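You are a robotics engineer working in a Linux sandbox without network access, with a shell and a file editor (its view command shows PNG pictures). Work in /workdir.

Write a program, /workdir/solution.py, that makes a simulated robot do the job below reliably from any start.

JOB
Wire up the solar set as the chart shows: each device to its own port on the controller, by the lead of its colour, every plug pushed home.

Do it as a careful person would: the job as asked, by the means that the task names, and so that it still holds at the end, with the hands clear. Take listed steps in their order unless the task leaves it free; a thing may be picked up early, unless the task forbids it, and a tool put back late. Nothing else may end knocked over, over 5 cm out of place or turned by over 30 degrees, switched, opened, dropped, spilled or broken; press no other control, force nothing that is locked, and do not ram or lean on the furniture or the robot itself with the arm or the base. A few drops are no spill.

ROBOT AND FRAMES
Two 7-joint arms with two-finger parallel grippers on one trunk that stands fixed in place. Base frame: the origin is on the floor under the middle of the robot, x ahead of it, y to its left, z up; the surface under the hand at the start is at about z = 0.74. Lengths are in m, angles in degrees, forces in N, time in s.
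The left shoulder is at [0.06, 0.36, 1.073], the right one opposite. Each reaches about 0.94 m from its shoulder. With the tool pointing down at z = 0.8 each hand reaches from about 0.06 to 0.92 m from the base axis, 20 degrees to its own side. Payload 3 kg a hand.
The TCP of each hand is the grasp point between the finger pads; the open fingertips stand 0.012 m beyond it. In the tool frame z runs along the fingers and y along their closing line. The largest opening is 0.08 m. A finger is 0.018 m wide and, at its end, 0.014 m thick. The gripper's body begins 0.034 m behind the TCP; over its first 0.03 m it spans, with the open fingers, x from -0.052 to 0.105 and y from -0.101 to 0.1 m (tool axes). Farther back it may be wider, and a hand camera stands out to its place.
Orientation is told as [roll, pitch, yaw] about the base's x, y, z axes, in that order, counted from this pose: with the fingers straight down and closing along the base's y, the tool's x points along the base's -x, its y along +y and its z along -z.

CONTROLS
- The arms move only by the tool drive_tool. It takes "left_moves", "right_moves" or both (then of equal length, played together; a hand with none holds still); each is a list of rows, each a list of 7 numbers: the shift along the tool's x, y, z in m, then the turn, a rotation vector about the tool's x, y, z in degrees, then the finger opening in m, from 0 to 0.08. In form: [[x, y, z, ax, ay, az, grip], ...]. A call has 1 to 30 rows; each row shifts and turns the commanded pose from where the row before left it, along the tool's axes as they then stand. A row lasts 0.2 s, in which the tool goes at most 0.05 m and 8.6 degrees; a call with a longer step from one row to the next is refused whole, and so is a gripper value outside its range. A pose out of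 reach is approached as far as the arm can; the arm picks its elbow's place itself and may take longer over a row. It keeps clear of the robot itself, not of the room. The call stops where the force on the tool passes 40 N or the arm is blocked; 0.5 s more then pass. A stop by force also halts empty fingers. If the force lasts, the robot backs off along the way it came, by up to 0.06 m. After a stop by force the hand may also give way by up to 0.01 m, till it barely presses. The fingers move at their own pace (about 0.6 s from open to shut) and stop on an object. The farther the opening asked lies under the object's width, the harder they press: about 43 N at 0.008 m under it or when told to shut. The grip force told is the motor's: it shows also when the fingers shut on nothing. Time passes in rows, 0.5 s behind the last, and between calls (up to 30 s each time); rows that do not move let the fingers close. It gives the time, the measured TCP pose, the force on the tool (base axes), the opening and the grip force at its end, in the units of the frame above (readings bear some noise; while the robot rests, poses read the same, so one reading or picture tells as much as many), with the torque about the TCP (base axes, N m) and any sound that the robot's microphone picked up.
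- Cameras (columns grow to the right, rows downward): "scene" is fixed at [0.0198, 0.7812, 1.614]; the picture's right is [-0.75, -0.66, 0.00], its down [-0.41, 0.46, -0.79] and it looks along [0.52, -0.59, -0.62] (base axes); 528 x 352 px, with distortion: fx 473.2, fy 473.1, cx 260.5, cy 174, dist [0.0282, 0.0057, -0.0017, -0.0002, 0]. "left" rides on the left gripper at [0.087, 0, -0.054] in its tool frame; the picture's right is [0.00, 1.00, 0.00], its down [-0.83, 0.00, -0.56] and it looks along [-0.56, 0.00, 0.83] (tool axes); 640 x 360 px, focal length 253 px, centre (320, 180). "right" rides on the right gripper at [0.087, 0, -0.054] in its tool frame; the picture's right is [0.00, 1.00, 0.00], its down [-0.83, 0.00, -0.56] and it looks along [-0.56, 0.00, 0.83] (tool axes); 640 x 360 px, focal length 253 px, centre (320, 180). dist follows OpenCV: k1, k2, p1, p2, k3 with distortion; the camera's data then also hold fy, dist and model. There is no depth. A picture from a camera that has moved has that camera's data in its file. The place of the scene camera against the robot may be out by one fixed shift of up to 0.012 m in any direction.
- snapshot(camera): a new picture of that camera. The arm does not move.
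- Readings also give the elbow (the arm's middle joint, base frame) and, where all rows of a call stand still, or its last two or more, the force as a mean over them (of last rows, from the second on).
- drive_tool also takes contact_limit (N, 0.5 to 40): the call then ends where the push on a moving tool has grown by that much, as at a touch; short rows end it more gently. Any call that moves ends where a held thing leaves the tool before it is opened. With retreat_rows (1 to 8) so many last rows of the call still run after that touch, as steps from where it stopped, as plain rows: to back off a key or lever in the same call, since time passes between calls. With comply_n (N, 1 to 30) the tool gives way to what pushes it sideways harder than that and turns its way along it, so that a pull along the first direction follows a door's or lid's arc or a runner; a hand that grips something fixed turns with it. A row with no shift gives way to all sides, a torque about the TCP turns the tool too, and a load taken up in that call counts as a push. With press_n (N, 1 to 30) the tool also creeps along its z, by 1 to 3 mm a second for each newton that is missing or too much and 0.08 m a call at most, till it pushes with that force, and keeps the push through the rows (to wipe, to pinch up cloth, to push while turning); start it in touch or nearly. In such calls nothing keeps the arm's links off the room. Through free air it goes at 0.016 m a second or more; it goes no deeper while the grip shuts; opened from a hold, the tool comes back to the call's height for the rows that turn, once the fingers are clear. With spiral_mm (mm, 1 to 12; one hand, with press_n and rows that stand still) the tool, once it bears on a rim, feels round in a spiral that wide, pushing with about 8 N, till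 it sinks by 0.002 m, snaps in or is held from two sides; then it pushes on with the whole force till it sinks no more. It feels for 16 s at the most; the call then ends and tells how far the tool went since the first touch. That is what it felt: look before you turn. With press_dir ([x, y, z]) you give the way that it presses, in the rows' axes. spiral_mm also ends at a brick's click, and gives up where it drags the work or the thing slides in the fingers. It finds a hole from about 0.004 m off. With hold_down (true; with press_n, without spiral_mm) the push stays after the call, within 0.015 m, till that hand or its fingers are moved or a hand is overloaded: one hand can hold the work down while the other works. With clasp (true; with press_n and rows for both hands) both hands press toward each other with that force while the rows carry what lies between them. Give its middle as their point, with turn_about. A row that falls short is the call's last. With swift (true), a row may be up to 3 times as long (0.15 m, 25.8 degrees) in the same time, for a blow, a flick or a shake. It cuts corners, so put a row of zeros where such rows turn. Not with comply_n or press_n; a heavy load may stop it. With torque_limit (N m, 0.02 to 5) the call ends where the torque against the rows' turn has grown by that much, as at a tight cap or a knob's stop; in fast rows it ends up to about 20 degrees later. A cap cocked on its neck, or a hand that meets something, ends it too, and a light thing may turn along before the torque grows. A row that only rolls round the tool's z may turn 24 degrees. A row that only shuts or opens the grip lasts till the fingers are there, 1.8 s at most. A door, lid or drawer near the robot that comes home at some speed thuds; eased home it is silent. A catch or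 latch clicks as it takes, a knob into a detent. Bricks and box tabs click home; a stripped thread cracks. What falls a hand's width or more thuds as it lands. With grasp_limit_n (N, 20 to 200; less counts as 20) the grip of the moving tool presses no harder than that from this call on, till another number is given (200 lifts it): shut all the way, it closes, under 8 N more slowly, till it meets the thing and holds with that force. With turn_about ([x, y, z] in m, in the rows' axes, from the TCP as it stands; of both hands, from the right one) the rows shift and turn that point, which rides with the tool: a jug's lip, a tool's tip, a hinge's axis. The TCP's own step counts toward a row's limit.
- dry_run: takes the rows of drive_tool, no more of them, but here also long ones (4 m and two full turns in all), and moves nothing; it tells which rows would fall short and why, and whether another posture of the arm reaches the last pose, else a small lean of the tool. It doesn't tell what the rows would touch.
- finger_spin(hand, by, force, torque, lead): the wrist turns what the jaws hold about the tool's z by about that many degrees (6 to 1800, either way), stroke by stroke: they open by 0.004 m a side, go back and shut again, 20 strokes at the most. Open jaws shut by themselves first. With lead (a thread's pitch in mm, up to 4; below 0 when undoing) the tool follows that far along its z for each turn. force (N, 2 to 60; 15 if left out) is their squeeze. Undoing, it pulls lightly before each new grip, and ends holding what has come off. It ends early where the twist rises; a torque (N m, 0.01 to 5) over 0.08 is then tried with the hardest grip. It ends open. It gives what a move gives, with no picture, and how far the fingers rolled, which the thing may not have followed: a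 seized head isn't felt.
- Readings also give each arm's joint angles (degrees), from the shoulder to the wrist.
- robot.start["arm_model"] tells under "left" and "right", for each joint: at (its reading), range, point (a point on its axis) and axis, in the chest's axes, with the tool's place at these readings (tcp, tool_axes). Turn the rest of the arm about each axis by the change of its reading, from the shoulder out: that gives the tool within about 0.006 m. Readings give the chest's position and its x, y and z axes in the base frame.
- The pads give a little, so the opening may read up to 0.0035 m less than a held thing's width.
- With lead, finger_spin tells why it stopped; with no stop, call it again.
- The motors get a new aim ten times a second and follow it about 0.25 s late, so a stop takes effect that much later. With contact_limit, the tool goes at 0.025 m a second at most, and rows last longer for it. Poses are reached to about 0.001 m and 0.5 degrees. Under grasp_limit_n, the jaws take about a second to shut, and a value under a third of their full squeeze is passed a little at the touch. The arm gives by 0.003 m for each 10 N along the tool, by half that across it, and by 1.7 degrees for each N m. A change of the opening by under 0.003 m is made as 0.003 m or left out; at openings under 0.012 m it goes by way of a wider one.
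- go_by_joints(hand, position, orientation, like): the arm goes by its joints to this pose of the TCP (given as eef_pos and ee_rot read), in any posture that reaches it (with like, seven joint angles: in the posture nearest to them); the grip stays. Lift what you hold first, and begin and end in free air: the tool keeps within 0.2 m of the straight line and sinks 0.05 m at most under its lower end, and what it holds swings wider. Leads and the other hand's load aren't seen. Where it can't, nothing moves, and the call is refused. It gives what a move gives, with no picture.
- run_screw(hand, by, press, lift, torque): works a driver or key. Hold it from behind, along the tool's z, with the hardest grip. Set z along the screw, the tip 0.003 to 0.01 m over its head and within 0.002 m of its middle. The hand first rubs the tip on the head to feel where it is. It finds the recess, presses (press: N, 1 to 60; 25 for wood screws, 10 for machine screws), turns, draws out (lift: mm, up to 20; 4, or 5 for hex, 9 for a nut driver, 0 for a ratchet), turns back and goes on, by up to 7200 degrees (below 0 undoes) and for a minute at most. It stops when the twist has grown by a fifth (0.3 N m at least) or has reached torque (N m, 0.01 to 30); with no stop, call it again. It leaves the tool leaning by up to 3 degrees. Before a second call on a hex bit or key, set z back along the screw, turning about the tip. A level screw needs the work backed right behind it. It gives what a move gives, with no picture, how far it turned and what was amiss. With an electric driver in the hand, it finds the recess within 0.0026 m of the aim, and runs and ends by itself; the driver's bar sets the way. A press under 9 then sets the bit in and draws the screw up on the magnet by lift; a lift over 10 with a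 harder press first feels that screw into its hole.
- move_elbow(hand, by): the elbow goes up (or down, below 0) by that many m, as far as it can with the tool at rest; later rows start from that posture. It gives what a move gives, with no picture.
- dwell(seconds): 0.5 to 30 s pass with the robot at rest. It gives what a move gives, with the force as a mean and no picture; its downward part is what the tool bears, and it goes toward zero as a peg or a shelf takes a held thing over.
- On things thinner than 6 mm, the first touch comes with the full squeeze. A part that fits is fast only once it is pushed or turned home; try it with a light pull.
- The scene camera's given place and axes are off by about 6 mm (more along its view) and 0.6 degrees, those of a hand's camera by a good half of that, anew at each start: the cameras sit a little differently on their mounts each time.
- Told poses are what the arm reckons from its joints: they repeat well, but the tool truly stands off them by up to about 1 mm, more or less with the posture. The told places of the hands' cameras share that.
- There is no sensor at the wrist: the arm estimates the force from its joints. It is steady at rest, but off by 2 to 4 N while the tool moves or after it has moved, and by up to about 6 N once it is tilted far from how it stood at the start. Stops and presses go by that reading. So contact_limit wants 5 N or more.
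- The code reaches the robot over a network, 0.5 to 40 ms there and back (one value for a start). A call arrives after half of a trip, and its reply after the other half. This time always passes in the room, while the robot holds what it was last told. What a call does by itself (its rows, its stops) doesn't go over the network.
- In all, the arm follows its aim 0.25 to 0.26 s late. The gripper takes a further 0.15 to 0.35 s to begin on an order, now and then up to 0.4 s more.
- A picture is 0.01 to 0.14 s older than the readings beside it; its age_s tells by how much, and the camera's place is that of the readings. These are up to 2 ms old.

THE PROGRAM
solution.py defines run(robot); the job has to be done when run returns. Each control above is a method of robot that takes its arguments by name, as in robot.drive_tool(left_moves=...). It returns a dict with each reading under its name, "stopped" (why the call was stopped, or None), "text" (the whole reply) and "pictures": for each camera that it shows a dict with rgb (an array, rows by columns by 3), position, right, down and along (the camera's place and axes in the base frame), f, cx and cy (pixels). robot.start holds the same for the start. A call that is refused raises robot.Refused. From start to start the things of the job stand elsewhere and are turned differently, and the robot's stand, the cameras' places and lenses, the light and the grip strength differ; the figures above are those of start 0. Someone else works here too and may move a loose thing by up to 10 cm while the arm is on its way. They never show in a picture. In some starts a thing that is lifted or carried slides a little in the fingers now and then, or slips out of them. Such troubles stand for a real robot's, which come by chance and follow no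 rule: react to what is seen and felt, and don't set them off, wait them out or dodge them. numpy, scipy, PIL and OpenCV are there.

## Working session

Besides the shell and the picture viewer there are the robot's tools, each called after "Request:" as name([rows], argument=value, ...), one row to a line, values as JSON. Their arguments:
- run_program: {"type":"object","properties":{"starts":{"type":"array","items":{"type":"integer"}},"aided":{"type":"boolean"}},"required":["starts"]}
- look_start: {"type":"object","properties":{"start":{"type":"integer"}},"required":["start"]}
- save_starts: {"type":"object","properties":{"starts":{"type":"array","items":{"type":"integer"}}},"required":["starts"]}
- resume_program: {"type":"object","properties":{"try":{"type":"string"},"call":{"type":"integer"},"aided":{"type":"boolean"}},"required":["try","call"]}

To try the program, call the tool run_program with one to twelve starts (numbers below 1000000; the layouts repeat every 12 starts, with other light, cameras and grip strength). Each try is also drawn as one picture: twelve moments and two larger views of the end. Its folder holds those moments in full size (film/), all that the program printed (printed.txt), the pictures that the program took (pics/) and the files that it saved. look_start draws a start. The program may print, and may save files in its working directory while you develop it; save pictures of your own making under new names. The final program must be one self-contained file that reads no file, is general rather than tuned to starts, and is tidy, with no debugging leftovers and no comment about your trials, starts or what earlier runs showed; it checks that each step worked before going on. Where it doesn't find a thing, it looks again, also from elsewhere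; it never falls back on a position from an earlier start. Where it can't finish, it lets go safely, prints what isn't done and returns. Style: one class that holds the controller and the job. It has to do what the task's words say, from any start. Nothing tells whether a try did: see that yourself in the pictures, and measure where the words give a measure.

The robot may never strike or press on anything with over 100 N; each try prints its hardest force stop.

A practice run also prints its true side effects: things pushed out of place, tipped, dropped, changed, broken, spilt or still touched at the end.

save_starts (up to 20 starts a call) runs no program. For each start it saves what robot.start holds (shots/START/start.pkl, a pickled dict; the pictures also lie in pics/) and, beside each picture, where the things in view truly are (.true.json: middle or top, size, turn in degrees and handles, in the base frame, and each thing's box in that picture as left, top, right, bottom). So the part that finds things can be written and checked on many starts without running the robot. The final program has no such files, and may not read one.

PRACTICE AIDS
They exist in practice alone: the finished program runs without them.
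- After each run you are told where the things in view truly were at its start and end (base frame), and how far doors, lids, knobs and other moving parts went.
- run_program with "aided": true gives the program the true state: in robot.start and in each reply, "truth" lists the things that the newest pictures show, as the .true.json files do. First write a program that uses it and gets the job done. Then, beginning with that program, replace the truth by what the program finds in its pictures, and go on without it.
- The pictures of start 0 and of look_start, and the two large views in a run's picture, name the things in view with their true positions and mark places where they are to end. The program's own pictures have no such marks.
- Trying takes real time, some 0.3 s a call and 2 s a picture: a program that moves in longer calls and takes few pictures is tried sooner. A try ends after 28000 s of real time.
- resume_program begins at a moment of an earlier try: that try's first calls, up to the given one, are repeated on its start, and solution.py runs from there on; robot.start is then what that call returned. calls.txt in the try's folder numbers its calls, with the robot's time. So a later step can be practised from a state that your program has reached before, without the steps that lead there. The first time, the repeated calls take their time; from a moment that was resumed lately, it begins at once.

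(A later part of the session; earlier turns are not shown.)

Request:
run_program(starts=[48,49,50,51,52,53,54,55,56,57,58,59], aided=false)

```text
start 48: the program ran to its end; ended at 1982 s after 844 calls; force stops 0; side effects: none; picture: runs/029_start48/film.png
truly, at the start (base frame, m): red lead middle [0.611, 0.204, 0.743]; red plug middle [0.546, 0.066, 0.747], turned 66.0 degrees; red plug middle [0.59, 0.066, 0.747], turned 57.0 degrees; yellow lead middle [0.609, -0.307, 0.743]; yellow plug middle [0.566, -0.17, 0.747], turned 115.0 degrees; yellow plug middle [0.607, -0.155, 0.747], turned 100.0 degrees; blue lead middle [0.758, 0.263, 0.743]; blue plug middle [0.709, 0.131, 0.747], turned 53.0 degrees; blue plug middle [0.749, 0.111, 0.747], turned 70.0 degrees; white lead middle [0.736, -0.378, 0.743]; white plug middle [0.645, -0.259, 0.747], turned 116.0 degrees; white plug middle [0.684, -0.238, 0.747], turned 122.0 degrees; green lead middle [0.567, 0.284, 0.743]; green plug middle [0.553, 0.136, 0.747], turned 98.0 degrees; green plug middle [0.597, 0.138, 0.747], turned 120.0 degrees; lingonberry tartlet middle [0.675, 0.48, 0.752], turned -43.0 degrees
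truly, at the end (base frame, m): red lead middle [0.774, 0.11, 0.81]; red plug middle [0.675, 0.058, 0.792], turned -179.0 degrees; red plug middle [0.82, 0.15, 0.826], turned -110.0 degrees; yellow lead middle [0.725, 0.134, 0.825]; yellow plug middle [0.675, 0.014, 0.792], turned -1.0 degrees; yellow plug middle [0.82, 0.32, 0.788], turned 159.0 degrees; blue lead middle [0.745, -0.191, 0.829]; blue plug middle [0.675, -0.031, 0.793], turned -175.0 degrees; blue plug middle [0.819, -0.38, 0.783], turned -23.0 degrees; white lead middle [0.787, -0.094, 0.797]; white plug middle [0.675, -0.074, 0.793], turned -35.0 degrees; white plug middle [0.82, -0.03, 0.784], turned -30.0 degrees; green lead middle [0.793, -0.123, 0.815]; green plug middle [0.675, -0.118, 0.792], turned -174.0 degrees; green plug middle [0.82, -0.21, 0.798], turned -45.0 degrees; bilberry tartlet middle [0.595, 0.55, 0.752], turned -90.0 degrees
All five leads are plugged in.
w+ w+ T b+t b+ T b-t T b+c T b+ r+ r+t r+ g+ T g+t g+ y+ y+t y+ 1982s real 2987s

start 49: the program ran to its end; ended at 1914 s after 811 calls; force stops 1, the hardest at 40 N; side effects: none; picture: runs/029_start49/film.png
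truly, at the start (base frame, m): red lead middle [0.681, 0.286, 0.743]; red plug middle [0.623, 0.147, 0.747], turned 91.0 degrees; red plug middle [0.665, 0.136, 0.747], turned 76.0 degrees; yellow lead middle [0.584, -0.29, 0.744]; yellow plug middle [0.541, -0.148, 0.747], turned 99.0 degrees; yellow plug middle [0.585, -0.142, 0.747], turned 114.0 degrees; blue lead middle [0.748, 0.261, 0.743]; blue plug middle [0.717, 0.114, 0.747], turned 73.0 degrees; blue plug middle [0.761, 0.111, 0.747], turned 62.0 degrees; white lead middle [0.574, -0.392, 0.743]; white plug middle [0.556, -0.243, 0.747], turned 86.0 degrees; white plug middle [0.6, -0.244, 0.747], turned 93.0 degrees; green lead middle [0.559, 0.198, 0.743]; green plug middle [0.524, 0.052, 0.747], turned 83.0 degrees; green plug middle [0.568, 0.048, 0.747], turned 88.0 degrees; lingonberry tartlet middle [0.675, 0.43, 0.752], turned -43.0 degrees
truly, at the end (base frame, m): red lead middle [0.78, 0.097, 0.827]; red plug middle [0.675, 0.008, 0.792], turned 171.0 degrees; red plug middle [0.82, 0.1, 0.826], turned -110.0 degrees; yellow lead middle [0.723, 0.078, 0.831]; yellow plug middle [0.675, -0.036, 0.792], turned -2.0 degrees; yellow plug middle [0.82, 0.27, 0.788], turned 141.0 degrees; blue lead middle [0.76, -0.261, 0.796]; blue plug middle [0.676, -0.08, 0.792], turned 177.0 degrees; blue plug middle [0.82, -0.43, 0.782], turned 141.0 degrees; white lead middle [0.786, -0.125, 0.784]; white plug middle [0.675, -0.124, 0.793], turned -1.0 degrees; white plug middle [0.82, -0.081, 0.785], turned 70.0 degrees; green lead middle [0.767, -0.239, 0.793]; green plug middle [0.675, -0.168, 0.793], turned 146.0 degrees; green plug middle [0.82, -0.26, 0.799], turned 20.0 degrees; bilberry tartlet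 middle [0.595, 0.5, 0.752], turned -90.0 degrees
All five leads are plugged in.
g+ g+t g+ b+ T b+t b+ r+ r+t r+ T y+ T y+t y+ T w+ T w+t w+ 1914s real 2809s

start 50: the program ran to its end; ended at 1394 s after 560 calls; force stops 0; side effects: none; picture: runs/029_start50/film.png
truly, at the start (base frame, m): red lead middle [0.578, 0.065, 0.743]; red plug middle [0.486, -0.054, 0.747], turned -174.0 degrees; red plug middle [0.525, -0.075, 0.747], turned 62.0 degrees; yellow lead middle [0.545, -0.421, 0.743]; yellow plug middle [0.466, -0.294, 0.747], turned 114.0 degrees; yellow plug middle [0.506, -0.277, 0.747], turned 101.0 degrees; blue lead middle [0.648, 0.183, 0.744]; blue plug middle [0.637, 0.035, 0.747], turned -86.0 degrees; blue plug middle [0.681, 0.036, 0.747], turned 99.0 degrees; white lead middle [0.683, -0.488, 0.743]; white plug middle [0.598, -0.365, 0.747], turned 114.0 degrees; white plug middle [0.637, -0.345, 0.747], turned 119.0 degrees; green lead middle [0.564, 0.185, 0.743]; green plug middle [0.516, 0.045, 0.747], turned -114.0 degrees; green plug middle [0.562, 0.034, 0.747], turned -96.0 degrees; lingonberry tartlet middle [0.625, 0.38, 0.752], turned -43.0 degrees
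truly, at the end (base frame, m): red lead middle [0.727, 0.042, 0.818]; red plug middle [0.77, 0.05, 0.826], turned -160.0 degrees; red plug middle [0.625, -0.042, 0.793], turned 160.0 degrees; yellow lead middle [0.671, 0.037, 0.82]; yellow plug middle [0.625, -0.086, 0.793], turned -6.0 degrees; yellow plug middle [0.77, 0.22, 0.788], turned 139.0 degrees; blue lead middle [0.695, -0.31, 0.81]; blue plug middle [0.625, -0.131, 0.793], turned -178.0 degrees; blue plug middle [0.769, -0.48, 0.783], turned 158.0 degrees; white lead middle [0.75, -0.171, 0.789]; white plug middle [0.625, -0.174, 0.792], turned -21.0 degrees; white plug middle [0.77, -0.13, 0.785], turned -30.0 degrees; green lead middle [0.749, -0.22, 0.814]; green plug middle [0.625, -0.218, 0.792], turned -180.0 degrees; green plug middle [0.769, -0.311, 0.799], turned -54.0 degrees; bilberry tartlet middle [0.545, 0.45, 0.752], turned -90.0 degrees
All five leads are plugged in.
w+ w+ g+ g+ b+ b+t b+ r+t r+ r+ y+ y+t y+ 1394s real 2220s

start 51: the program ran to its end; ended at 1467 s after 589 calls; force stops 0; side effects: none; picture: runs/029_start51/film.png
truly, at the start (base frame, m): red lead middle [0.688, 0.279, 0.743]; red plug middle [0.623, 0.141, 0.747], turned 72.0 degrees; red plug middle [0.666, 0.135, 0.747], turned -107.0 degrees; yellow lead middle [0.547, -0.308, 0.743]; yellow plug middle [0.515, -0.162, 0.747], turned 95.0 degrees; yellow plug middle [0.559, -0.159, 0.747], turned 81.0 degrees; blue lead middle [0.738, 0.31, 0.744]; blue plug middle [0.71, 0.162, 0.747], turned -18.0 degrees; blue plug middle [0.753, 0.162, 0.747], turned 11.0 degrees; white lead middle [0.632, -0.344, 0.743]; white plug middle [0.653, -0.195, 0.747], turned 71.0 degrees; white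 plug middle [0.695, -0.208, 0.747], turned 77.0 degrees; green lead middle [0.539, 0.266, 0.743]; green plug middle [0.528, 0.117, 0.747], turned 92.0 degrees; green plug middle [0.572, 0.12, 0.747], turned 97.0 degrees; lingonberry tartlet middle [0.675, 0.48, 0.752], turned -43.0 degrees
truly, at the end (base frame, m): red lead middle [0.78, 0.154, 0.835]; red plug middle [0.82, 0.15, 0.826], turned 108.0 degrees; red plug middle [0.675, 0.058, 0.792], turned 130.0 degrees; yellow lead middle [0.789, 0.147, 0.838]; yellow plug middle [0.82, 0.32, 0.788], turned 0.0 degrees; yellow plug middle [0.675, 0.014, 0.792], turned -5.0 degrees; blue lead middle [0.753, -0.203, 0.81]; blue plug middle [0.675, -0.03, 0.792], turned 178.0 degrees; blue plug middle [0.82, -0.38, 0.782], turned 160.0 degrees; white lead middle [0.804, -0.073, 0.793]; white plug middle [0.82, -0.03, 0.785], turned 150.0 degrees; white plug middle [0.676, -0.074, 0.792], turned -10.0 degrees; green lead middle [0.771, -0.186, 0.795]; green plug middle [0.675, -0.118, 0.792], turned -174.0 degrees; green plug middle [0.821, -0.21, 0.799], turned 20.0 degrees; bilberry tartlet middle [0.595, 0.55, 0.752], turned -90.0 degrees
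truly, parts that move: pie box inner wall turns from 90 (shut) to 0 (open) degrees: -0 at the start, -0 to -0 on the way, -0 at the end; pie box right front ear turns from 90 (shut) to 0 (open) degrees: -0 at the start, -0 to -0 on the way, -0 at the end
All five leads are plugged in.
w+ w+t w+ g+ g+t g+ b+ T b+t b+ r+ r+ y+ y+ 1467s real 2290s

start 52: the program ran to its end; ended at 1505 s after 601 calls; force stops 0; side effects: none; picture: runs/029_start52/film.png
truly, at the start (base frame, m): red lead middle [0.538, 0.17, 0.743]; red plug middle [0.467, 0.046, 0.747], turned 72.0 degrees; red plug middle [0.507, 0.064, 0.747], turned -134.0 degrees; yellow lead middle [0.558, -0.223, 0.743]; yellow plug middle [0.493, -0.088, 0.747], turned 108.0 degrees; yellow plug middle [0.535, -0.075, 0.747], turned 95.0 degrees; blue lead middle [0.663, 0.296, 0.743]; blue plug middle [0.636, 0.149, 0.747], turned 75.0 degrees; blue plug middle [0.68, 0.147, 0.747], turned 64.0 degrees; white lead middle [0.684, -0.369, 0.743]; white plug middle [0.647, -0.229, 0.747], turned 115.0 degrees; white plug middle [0.689, -0.216, 0.747], turned 101.0 degrees; green lead middle [0.457, 0.295, 0.743]; green plug middle [0.459, 0.145, 0.747], turned 101.0 degrees; green plug middle [0.503, 0.153, 0.747], turned 138.0 degrees; lingonberry tartlet middle [0.625, 0.48, 0.752], turned -43.0 degrees
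truly, at the end (base frame, m): red lead middle [0.718, 0.102, 0.802]; red plug middle [0.625, 0.058, 0.792], turned 174.0 degrees; red plug middle [0.77, 0.15, 0.826], turned -69.0 degrees; yellow lead middle [0.709, 0.16, 0.824]; yellow plug middle [0.625, 0.014, 0.792], turned 0.0 degrees; yellow plug middle [0.77, 0.319, 0.789], turned 48.0 degrees; blue lead middle [0.754, -0.175, 0.833]; blue plug middle [0.625, -0.03, 0.792], turned 174.0 degrees; blue plug middle [0.77, -0.38, 0.782], turned -159.0 degrees; white lead middle [0.706, -0.143, 0.802]; white plug middle [0.625, -0.074, 0.793], turned -25.0 degrees; white plug middle [0.77, -0.03, 0.785], turned -56.0 degrees; green lead middle [0.735, -0.104, 0.83]; green plug middle [0.77, -0.21, 0.799], turned 174.0 degrees; green plug middle [0.625, -0.118, 0.792], turned -170.0 degrees; bilberry tartlet middle [0.545, 0.55, 0.752], turned -90.0 degrees
All five leads are plugged in.
w+ w+ g+ g+ b+ T b+ r+ r+ T y+t y+ y+t y+ 1505s real 2318s

start 53: the program ran to its end; ended at 1359 s after 553 calls; force stops 0; side effects: none; picture: runs/029_start53/film.png
truly, at the start (base frame, m): red lead middle [0.604, 0.085, 0.743]; red plug middle [0.524, -0.043, 0.747], turned 82.0 degrees; red plug middle [0.568, -0.04, 0.747], turned 109.0 degrees; yellow lead middle [0.532, -0.38, 0.743]; yellow plug middle [0.533, -0.23, 0.747], turned 82.0 degrees; yellow plug middle [0.576, -0.237, 0.747], turned 68.0 degrees; blue lead middle [0.69, 0.249, 0.743]; blue plug middle [0.64, 0.107, 0.747], turned 86.0 degrees; blue plug middle [0.683, 0.099, 0.747], turned 55.0 degrees; white lead middle [0.696, -0.446, 0.743]; white plug middle [0.706, -0.297, 0.747], turned 76.0 degrees; white plug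 middle [0.749, -0.306, 0.747], turned 81.0 degrees; green lead middle [0.58, 0.242, 0.743]; green plug middle [0.527, 0.103, 0.747], turned 75.0 degrees; green plug middle [0.569, 0.093, 0.747], turned 87.0 degrees; lingonberry tartlet middle [0.675, 0.38, 0.752], turned -43.0 degrees
truly, at the end (base frame, m): red lead middle [0.774, 0.03, 0.814]; red plug middle [0.675, -0.042, 0.792], turned -159.0 degrees; red plug middle [0.82, 0.05, 0.826], turned -72.0 degrees; yellow lead middle [0.722, 0.044, 0.813]; yellow plug middle [0.82, 0.22, 0.788], turned -40.0 degrees; yellow plug middle [0.675, -0.086, 0.792], turned -4.0 degrees; blue lead middle [0.787, -0.294, 0.827]; blue plug middle [0.82, -0.48, 0.782], turned 140.0 degrees; blue plug middle [0.675, -0.131, 0.792], turned 165.0 degrees; white lead middle [0.781, -0.244, 0.823]; white plug middle [0.675, -0.174, 0.792], turned -20.0 degrees; white plug middle [0.82, -0.13, 0.784], turned -61.0 degrees; green lead middle [0.757, -0.218, 0.822]; green plug middle [0.675, -0.218, 0.792], turned 180.0 degrees; green plug middle [0.82, -0.31, 0.798], turned 31.0 degrees
All five leads are plugged in.
w+ T w+ g+ g+t g+ r+ r+ b+ b+ y+ y+t y+ 1359s real 2214s

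start 54: the program ran to its end; ended at 2531 s after 1122 calls; force stops 0; side effects: none; picture: runs/029_start54/film.png
truly, at the start (base frame, m): red lead middle [0.428, 0.055, 0.737]; red plug middle [0.496, -0.078, 0.747], turned -107.0 degrees; red plug middle [0.532, -0.052, 0.747], turned -148.0 degrees; yellow lead middle [0.552, -0.359, 0.743]; yellow plug middle [0.472, -0.24, 0.747], turned 133.0 degrees; yellow plug middle [0.507, -0.213, 0.747], turned 118.0 degrees; blue lead middle [0.679, 0.234, 0.743]; blue plug middle [0.642, 0.089, 0.747], turned 71.0 degrees; blue plug middle [0.686, 0.084, 0.747], turned 60.0 degrees; white lead middle [0.632, -0.501, 0.743]; white plug middle [0.606, -0.353, 0.747], turned 91.0 degrees; white plug middle [0.65, -0.352, 0.747], turned 92.0 degrees; green lead middle [0.453, 0.18, 0.742]; green plug middle [0.506, 0.04, 0.747], turned -166.0 degrees; green plug middle [0.544, 0.062, 0.747], turned -164.0 degrees; lingonberry tartlet middle [0.625, 0.38, 0.752], turned -43.0 degrees
truly, at the end (base frame, m): red lead middle [0.725, 0.003, 0.809]; red plug middle [0.625, -0.042, 0.793], turned 170.0 degrees; red plug middle [0.77, 0.05, 0.826], turned 138.0 degrees; yellow lead middle [0.714, 0.059, 0.84]; yellow plug middle [0.77, 0.22, 0.788], turned -130.0 degrees; yellow plug middle [0.625, -0.086, 0.793], turned 90.0 degrees; blue lead middle [0.736, -0.294, 0.823]; blue plug middle [0.77, -0.48, 0.782], turned 141.0 degrees; blue plug middle [0.625, -0.13, 0.792], turned 166.0 degrees; white lead middle [0.776, -0.162, 0.807]; white plug middle [0.77, -0.13, 0.785], turned 60.0 degrees; white plug middle [0.626, -0.174, 0.793], turned -40.0 degrees; green lead middle [0.736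, -0.188, 0.823]; green plug middle [0.625, -0.218, 0.792], turned -126.0 degrees; green plug middle [0.77, -0.31, 0.799], turned -55.0 degrees
All five leads are plugged in.
w+ w+ g+ g+ b+ b+t b+ r+ r+t r+ y- T y+t T y+d T y+c y- T y- T y-t T y- T y+d T y+ y+t y+ 2531s real 3272s

start 55: the program ran to its end; ended at 1676 s after 681 calls; force stops 0; side effects: none; picture: runs/029_start55/film.png
truly, at the start (base frame, m): red lead middle [0.646, 0.223, 0.743]; red plug middle [0.628, 0.075, 0.747], turned 16.0 degrees; red plug middle [0.671, 0.076, 0.747], turned 90.0 degrees; yellow lead middle [0.56, -0.427, 0.743]; yellow plug middle [0.568, -0.277, 0.747], turned 79.0 degrees; yellow plug middle [0.611, -0.286, 0.747], turned 43.0 degrees; blue lead middle [0.718, 0.299, 0.743]; blue plug middle [0.681, 0.151, 0.747], turned 89.0 degrees; blue plug middle [0.725, 0.154, 0.747], turned 100.0 degrees; white lead middle [0.63, -0.27, 0.743]; white plug middle [0.532, -0.153, 0.747], turned 123.0 degrees; white plug middle [0.575, -0.143, 0.747], turned 84.0 degrees; green lead middle [0.597, 0.233, 0.744]; green plug middle [0.521, 0.112, 0.747], turned -44.0 degrees; green plug middle [0.556, 0.083, 0.747], turned 24.0 degrees; lingonberry tartlet middle [0.675, 0.43, 0.752], turned -43.0 degrees
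truly, at the end (base frame, m): red lead middle [0.805, 0.025, 0.826]; red plug middle [0.675, 0.008, 0.792], turned 90.0 degrees; red plug middle [0.82, 0.1, 0.826], turned 21.0 degrees; yellow lead middle [0.725, 0.082, 0.828]; yellow plug middle [0.82, 0.27, 0.788], turned -40.0 degrees; yellow plug middle [0.675, -0.036, 0.793], turned 0.0 degrees; blue lead middle [0.779, -0.254, 0.805]; blue plug middle [0.675, -0.081, 0.793], turned 178.0 degrees; blue plug middle [0.82, -0.43, 0.782], turned 161.0 degrees; white lead middle [0.793, -0.104, 0.782]; white plug middle [0.675, -0.124, 0.793], turned -19.0 degrees; white plug middle [0.82, -0.08, 0.784], turned 61.0 degrees; green lead middle [0.792, -0.174, 0.802]; green plug middle [0.675, -0.168, 0.793], turned -172.0 degrees; green plug middle [0.819, -0.26, 0.799], turned -84.0 degrees; bilberry tartlet middle [0.595, 0.5, 0.752], turned -90.0 degrees
All five leads are plugged in.
w+ T w+t w+ g+ g+ b+ b+t b+ r+t r+ T r+ y+ y+t y+t y+ 1676s real 2778s

start 56: the program ran to its end; ended at 3145 s after 1378 calls; force stops 1, the hardest at 40 N; side effects: none; picture: runs/029_start56/film.png
truly, at the start (base frame, m): red lead middle [0.554, 0.069, 0.743]; red plug middle [0.51, -0.074, 0.747], turned 100.0 degrees; red plug middle [0.554, -0.08, 0.747], turned 100.0 degrees; yellow lead middle [0.61, -0.396, 0.743]; yellow plug middle [0.537, -0.265, 0.747], turned 111.0 degrees; yellow plug middle [0.578, -0.249, 0.747], turned 98.0 degrees; blue lead middle [0.67, 0.193, 0.744]; blue plug middle [0.683, 0.05, 0.747], turned 1.0 degrees; blue plug middle [0.732, 0.051, 0.747], turned 107.0 degrees; white lead middle [0.719, -0.519, 0.743]; white plug middle [0.665, -0.379, 0.747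], turned 100.0 degrees; white plug middle [0.708, -0.369, 0.747], turned 106.0 degrees; green lead middle [0.603, 0.155, 0.744]; green plug middle [0.559, 0.01, 0.747], turned 103.0 degrees; green plug middle [0.657, 0.011, 0.747], turned 43.0 degrees; lingonberry tartlet middle [0.675, 0.33, 0.752], turned -43.0 degrees
truly, at the end (base frame, m): red lead middle [0.76, -0.122, 0.82]; red plug middle [0.82, 0.0, 0.826], turned 175.0 degrees; red plug middle [0.675, -0.093, 0.793], turned 167.0 degrees; yellow lead middle [0.725, -0.012, 0.811]; yellow plug middle [0.675, -0.136, 0.793], turned 4.0 degrees; yellow plug middle [0.82, 0.17, 0.788], turned -90.0 degrees; blue lead middle [0.799, -0.322, 0.8]; blue plug middle [0.675, -0.18, 0.793], turned 155.0 degrees; blue plug middle [0.82, -0.529, 0.783], turned -158.0 degrees; white lead middle [0.746, -0.245, 0.777]; white plug middle [0.675, -0.224, 0.792], turned -45.0 degrees; white plug middle [0.82, -0.18, 0.785], turned 62.0 degrees; green lead middle [0.763, -0.313, 0.811]; green plug middle [0.675, -0.268, 0.793], turned -166.0 degrees; green plug middle [0.819, -0.361, 0.799], turned 121.0 degrees; pie box left front ear middle [0.548, 0.566, 0.741], turned to -0.0 degrees (shut 90.0, open 0.0)
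truly, parts that move: pie box left front ear turns from 90 (shut) to 0 (open) degrees: -0 at the start, -0 to -0 on the way, -0 at the end
All five leads are plugged in.
w+ w+t w+ b+ T b+ r+ r- T r- T r-t T r- g+ T g- T H H g-c T g+c T g+ T y+d T y+d T y-d T y+ T y+t y+ T r+ 3145s real 4783s

start 57: the program ran to its end; ended at 1570 s after 632 calls; force stops 0; side effects: none; picture: runs/029_start57/film.png
truly, at the start (base frame, m): red lead middle [0.601, 0.247, 0.743]; red plug middle [0.559, 0.103, 0.747], turned 98.0 degrees; red plug middle [0.602, 0.097, 0.747], turned 82.0 degrees; yellow lead middle [0.613, -0.42, 0.743]; yellow plug middle [0.522, -0.301, 0.747], turned 120.0 degrees; yellow plug middle [0.56, -0.28, 0.747], turned 106.0 degrees; blue lead middle [0.709, 0.251, 0.743]; blue plug middle [0.655, 0.118, 0.747], turned 63.0 degrees; blue plug middle [0.695, 0.099, 0.747], turned 69.0 degrees; white lead middle [0.703, -0.442, 0.743]; white plug middle [0.651, -0.301, 0.747], turned 100.0 degrees; white plug middle [0.694, -0.292, 0.747], turned 105.0 degrees; green lead middle [0.471, 0.124, 0.743]; green plug middle [0.47, -0.026, 0.747], turned 96.0 degrees; green plug middle [0.513, -0.019, 0.747], turned 101.0 degrees; lingonberry tartlet middle [0.625, 0.43, 0.752], turned -43.0 degrees
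truly, at the end (base frame, m): red lead middle [0.732, 0.115, 0.829]; red plug middle [0.625, 0.008, 0.792], turned 175.0 degrees; red plug middle [0.771, 0.101, 0.827], turned -73.0 degrees; yellow lead middle [0.736, 0.099, 0.838]; yellow plug middle [0.77, 0.27, 0.788], turned -41.0 degrees; yellow plug middle [0.625, -0.036, 0.792], turned 0.0 degrees; blue lead middle [0.701, -0.262, 0.802]; blue plug middle [0.625, -0.08, 0.792], turned 164.0 degrees; blue plug middle [0.77, -0.43, 0.782], turned 140.0 degrees; white lead middle [0.725, -0.145, 0.788]; white plug middle [0.625, -0.124, 0.792], turned -19.0 degrees; white plug middle [0.77, -0.08, 0.784], turned 62.0 degrees; green lead middle [0.657, -0.185, 0.803]; green plug middle [0.625, -0.168, 0.793], turned -172.0 degrees; green plug middle [0.77, -0.26, 0.798], turned 26.0 degrees; bilberry tartlet middle [0.545, 0.5, 0.752], turned -90.0 degrees
All five leads are plugged in.
w+ w+ g+ g+t g+ T b+c b+ T b+t b+ r+ r+ y+ y+ 1570s real 2340s

start 58: the program ran to its end; ended at 2661 s after 1143 calls; force stops 0; side effects: none; picture: runs/029_start58/film.png
truly, at the start (base frame, m): red lead middle [0.607, 0.189, 0.744]; red plug middle [0.636, 0.051, 0.748], turned -69.0 degrees; red plug middle [0.676, 0.048, 0.747], turned 112.0 degrees; yellow lead middle [0.546, -0.481, 0.743]; yellow plug middle [0.569, -0.333, 0.747], turned 73.0 degrees; yellow plug middle [0.611, -0.346, 0.747], turned 41.0 degrees; blue lead middle [0.731, 0.189, 0.743]; blue plug middle [0.712, 0.04, 0.747], turned 78.0 degrees; blue plug middle [0.755, 0.04, 0.747], turned 66.0 degrees; white lead middle [0.638, -0.348, 0.743]; white plug middle [0.551, -0.224, 0.747], turned 120.0 degrees; white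 plug middle [0.594, -0.217, 0.747], turned 83.0 degrees; green lead middle [0.624, 0.155, 0.744]; green plug middle [0.541, 0.021, 0.747], turned -5.0 degrees; green plug middle [0.59, 0.018, 0.747], turned -9.0 degrees; lingonberry tartlet middle [0.675, 0.38, 0.752], turned -43.0 degrees
truly, at the end (base frame, m): red lead middle [0.759, 0.058, 0.828]; red plug middle [0.675, -0.042, 0.793], turned 80.0 degrees; red plug middle [0.82, 0.05, 0.826], turned -43.0 degrees; yellow lead middle [0.757, 0.062, 0.845]; yellow plug middle [0.675, -0.086, 0.793], turned -1.0 degrees; yellow plug middle [0.82, 0.22, 0.788], turned 155.0 degrees; blue lead middle [0.717, -0.316, 0.809]; blue plug middle [0.675, -0.13, 0.792], turned 171.0 degrees; blue plug middle [0.82, -0.48, 0.782], turned 20.0 degrees; white lead middle [0.792, -0.158, 0.791]; white plug middle [0.675, -0.174, 0.792], turned -32.0 degrees; white plug middle [0.82, -0.13, 0.784], turned 66.0 degrees; green lead middle [0.796, -0.259, 0.809]; green plug middle [0.676, -0.218, 0.793], turned 176.0 degrees; green plug middle [0.82, -0.31, 0.798], turned 46.0 degrees; bilberry tartlet middle [0.595, 0.45, 0.752], turned -90.0 degrees
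All five leads are plugged in.
w+ T w+t w+ g+ g+t g+ T b+c b+ T b+c T b-t T b+d T b+t T b+ r- T r+c r+ r- T r+c r+ y+ y+t y+ 2661s real 3443s

start 59: the program ran to its end; ended at 1825 s after 734 calls; force stops 1, the hardest at 40 N; side effects: none; picture: runs/029_start59/film.png
truly, at the start (base frame, m): red lead middle [0.581, 0.282, 0.743]; red plug middle [0.626, 0.139, 0.747], turned 132.0 degrees; red plug middle [0.666, 0.158, 0.747], turned 116.0 degrees; yellow lead middle [0.469, -0.266, 0.735]; yellow plug middle [0.533, -0.132, 0.747], turned -64.0 degrees; yellow plug middle [0.57, -0.156, 0.747], turned -40.0 degrees; blue lead middle [0.733, 0.279, 0.743]; blue plug middle [0.71, 0.131, 0.747], turned 77.0 degrees; blue plug middle [0.754, 0.131, 0.747], turned 65.0 degrees; white lead middle [0.647, -0.364, 0.743]; white plug middle [0.647, -0.214, 0.747], turned 79.0 degrees; white plug middle [0.691, -0.221, 0.747], turned 84.0 degrees; green lead middle [0.48, 0.19, 0.74]; green plug middle [0.514, 0.044, 0.747], turned -135.0 degrees; green plug middle [0.555, 0.061, 0.747], turned -162.0 degrees; lingonberry tartlet middle [0.675, 0.48, 0.752], turned -43.0 degrees
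truly, at the end (base frame, m): red lead middle [0.768, 0.143, 0.807]; red plug middle [0.675, 0.058, 0.792], turned 131.0 degrees; red plug middle [0.819, 0.15, 0.826], turned -110.0 degrees; yellow lead middle [0.724, 0.138, 0.818]; yellow plug middle [0.82, 0.32, 0.788], turned -24.0 degrees; yellow plug middle [0.675, 0.014, 0.792], turned -11.0 degrees; blue lead middle [0.748, -0.209, 0.804]; blue plug middle [0.675, -0.03, 0.792], turned 163.0 degrees; blue plug middle [0.82, -0.38, 0.783], turned 68.0 degrees; white lead middle [0.805, -0.073, 0.792]; white plug middle [0.82, -0.03, 0.784], turned 150.0 degrees; white plug middle [0.675, -0.074, 0.792], turned -11.0 degrees; green lead middle [0.71, -0.125, 0.809]; green plug middle [0.675, -0.118, 0.793], turned -150.0 degrees; green plug middle [0.82, -0.21, 0.798], turned 35.0 degrees; bilberry tartlet middle [0.595, 0.55, 0.752], turned -90.0 degrees
All five leads are plugged in.
w+ w+t w+ g+ g+t g+ T b+ T b+c b+ r+ T r+t r+ y+ y+t y+ 1825s real 2814s
```

```bash
cd /workdir && ls && cat mk.sh lg.sh && wc -l src/*.py && ls runs | tail -30
```

```text
__pycache__
dev
lg.sh
mk.sh
pics
runs
shots
solution.py
src
src_v1
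src_v2
src_v3
src_v4
start0
v
#!/bin/bash
cd /workdir
if [ "$1" = final ]; then cat src/a_head.py src/b_job.py > solution.py; else cat src/a_head.py src/b_job.py src/z_debug.py > solution.py; fi
python3 -m py_compile solution.py && wc -l solution.py
#!/bin/bash
# usage: lg.sh run fromcall tocall [width]
awk -v a=${2:-0} -v b=${3:-99999} '{n=substr($1,2)+0; if(n>=a && n<=b) print}' /workdir/runs/$1/log.txt | grep -v -E "shut 0.013[0-5]|force on the tool changed|=> |PRESS 8" | sed -E -e 's/, /,/g; s/ missing \[\]//; s/ spill 0.0[0-9]//; s/ open 0.013[0-9]//; s/drive_tool //; s/    */ /; s/contact_limit/cl/; s/ it sank and bears again.*//; s/went \[[^]]*\]+.?\]? //; s/ true None//; s/ rot \[[^]]*\]//; s/; the commanded.*//; s/^\[([0-9]+) [0-9]+s\]/\1/; s/ q \[.*//' | cut -c1-${4:-170}
  493 src/a_head.py
  898 src/b_job.py
    7 src/x_resume.py
  112 src/z_debug.py
 1510 total
022_start34
023_start36
023_start37
023_start38
023_start39
023_start40
023_start41
023_start42
023_start43
023_start44
023_start45
023_start46
023_start47
024_start37
025_start37
026_start47
027_start37
028_start46
029_start48
029_start49
029_start50
029_start51
029_start52
029_start53
029_start54
029_start55
029_start56
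029_start57
029_start58
029_start59
```

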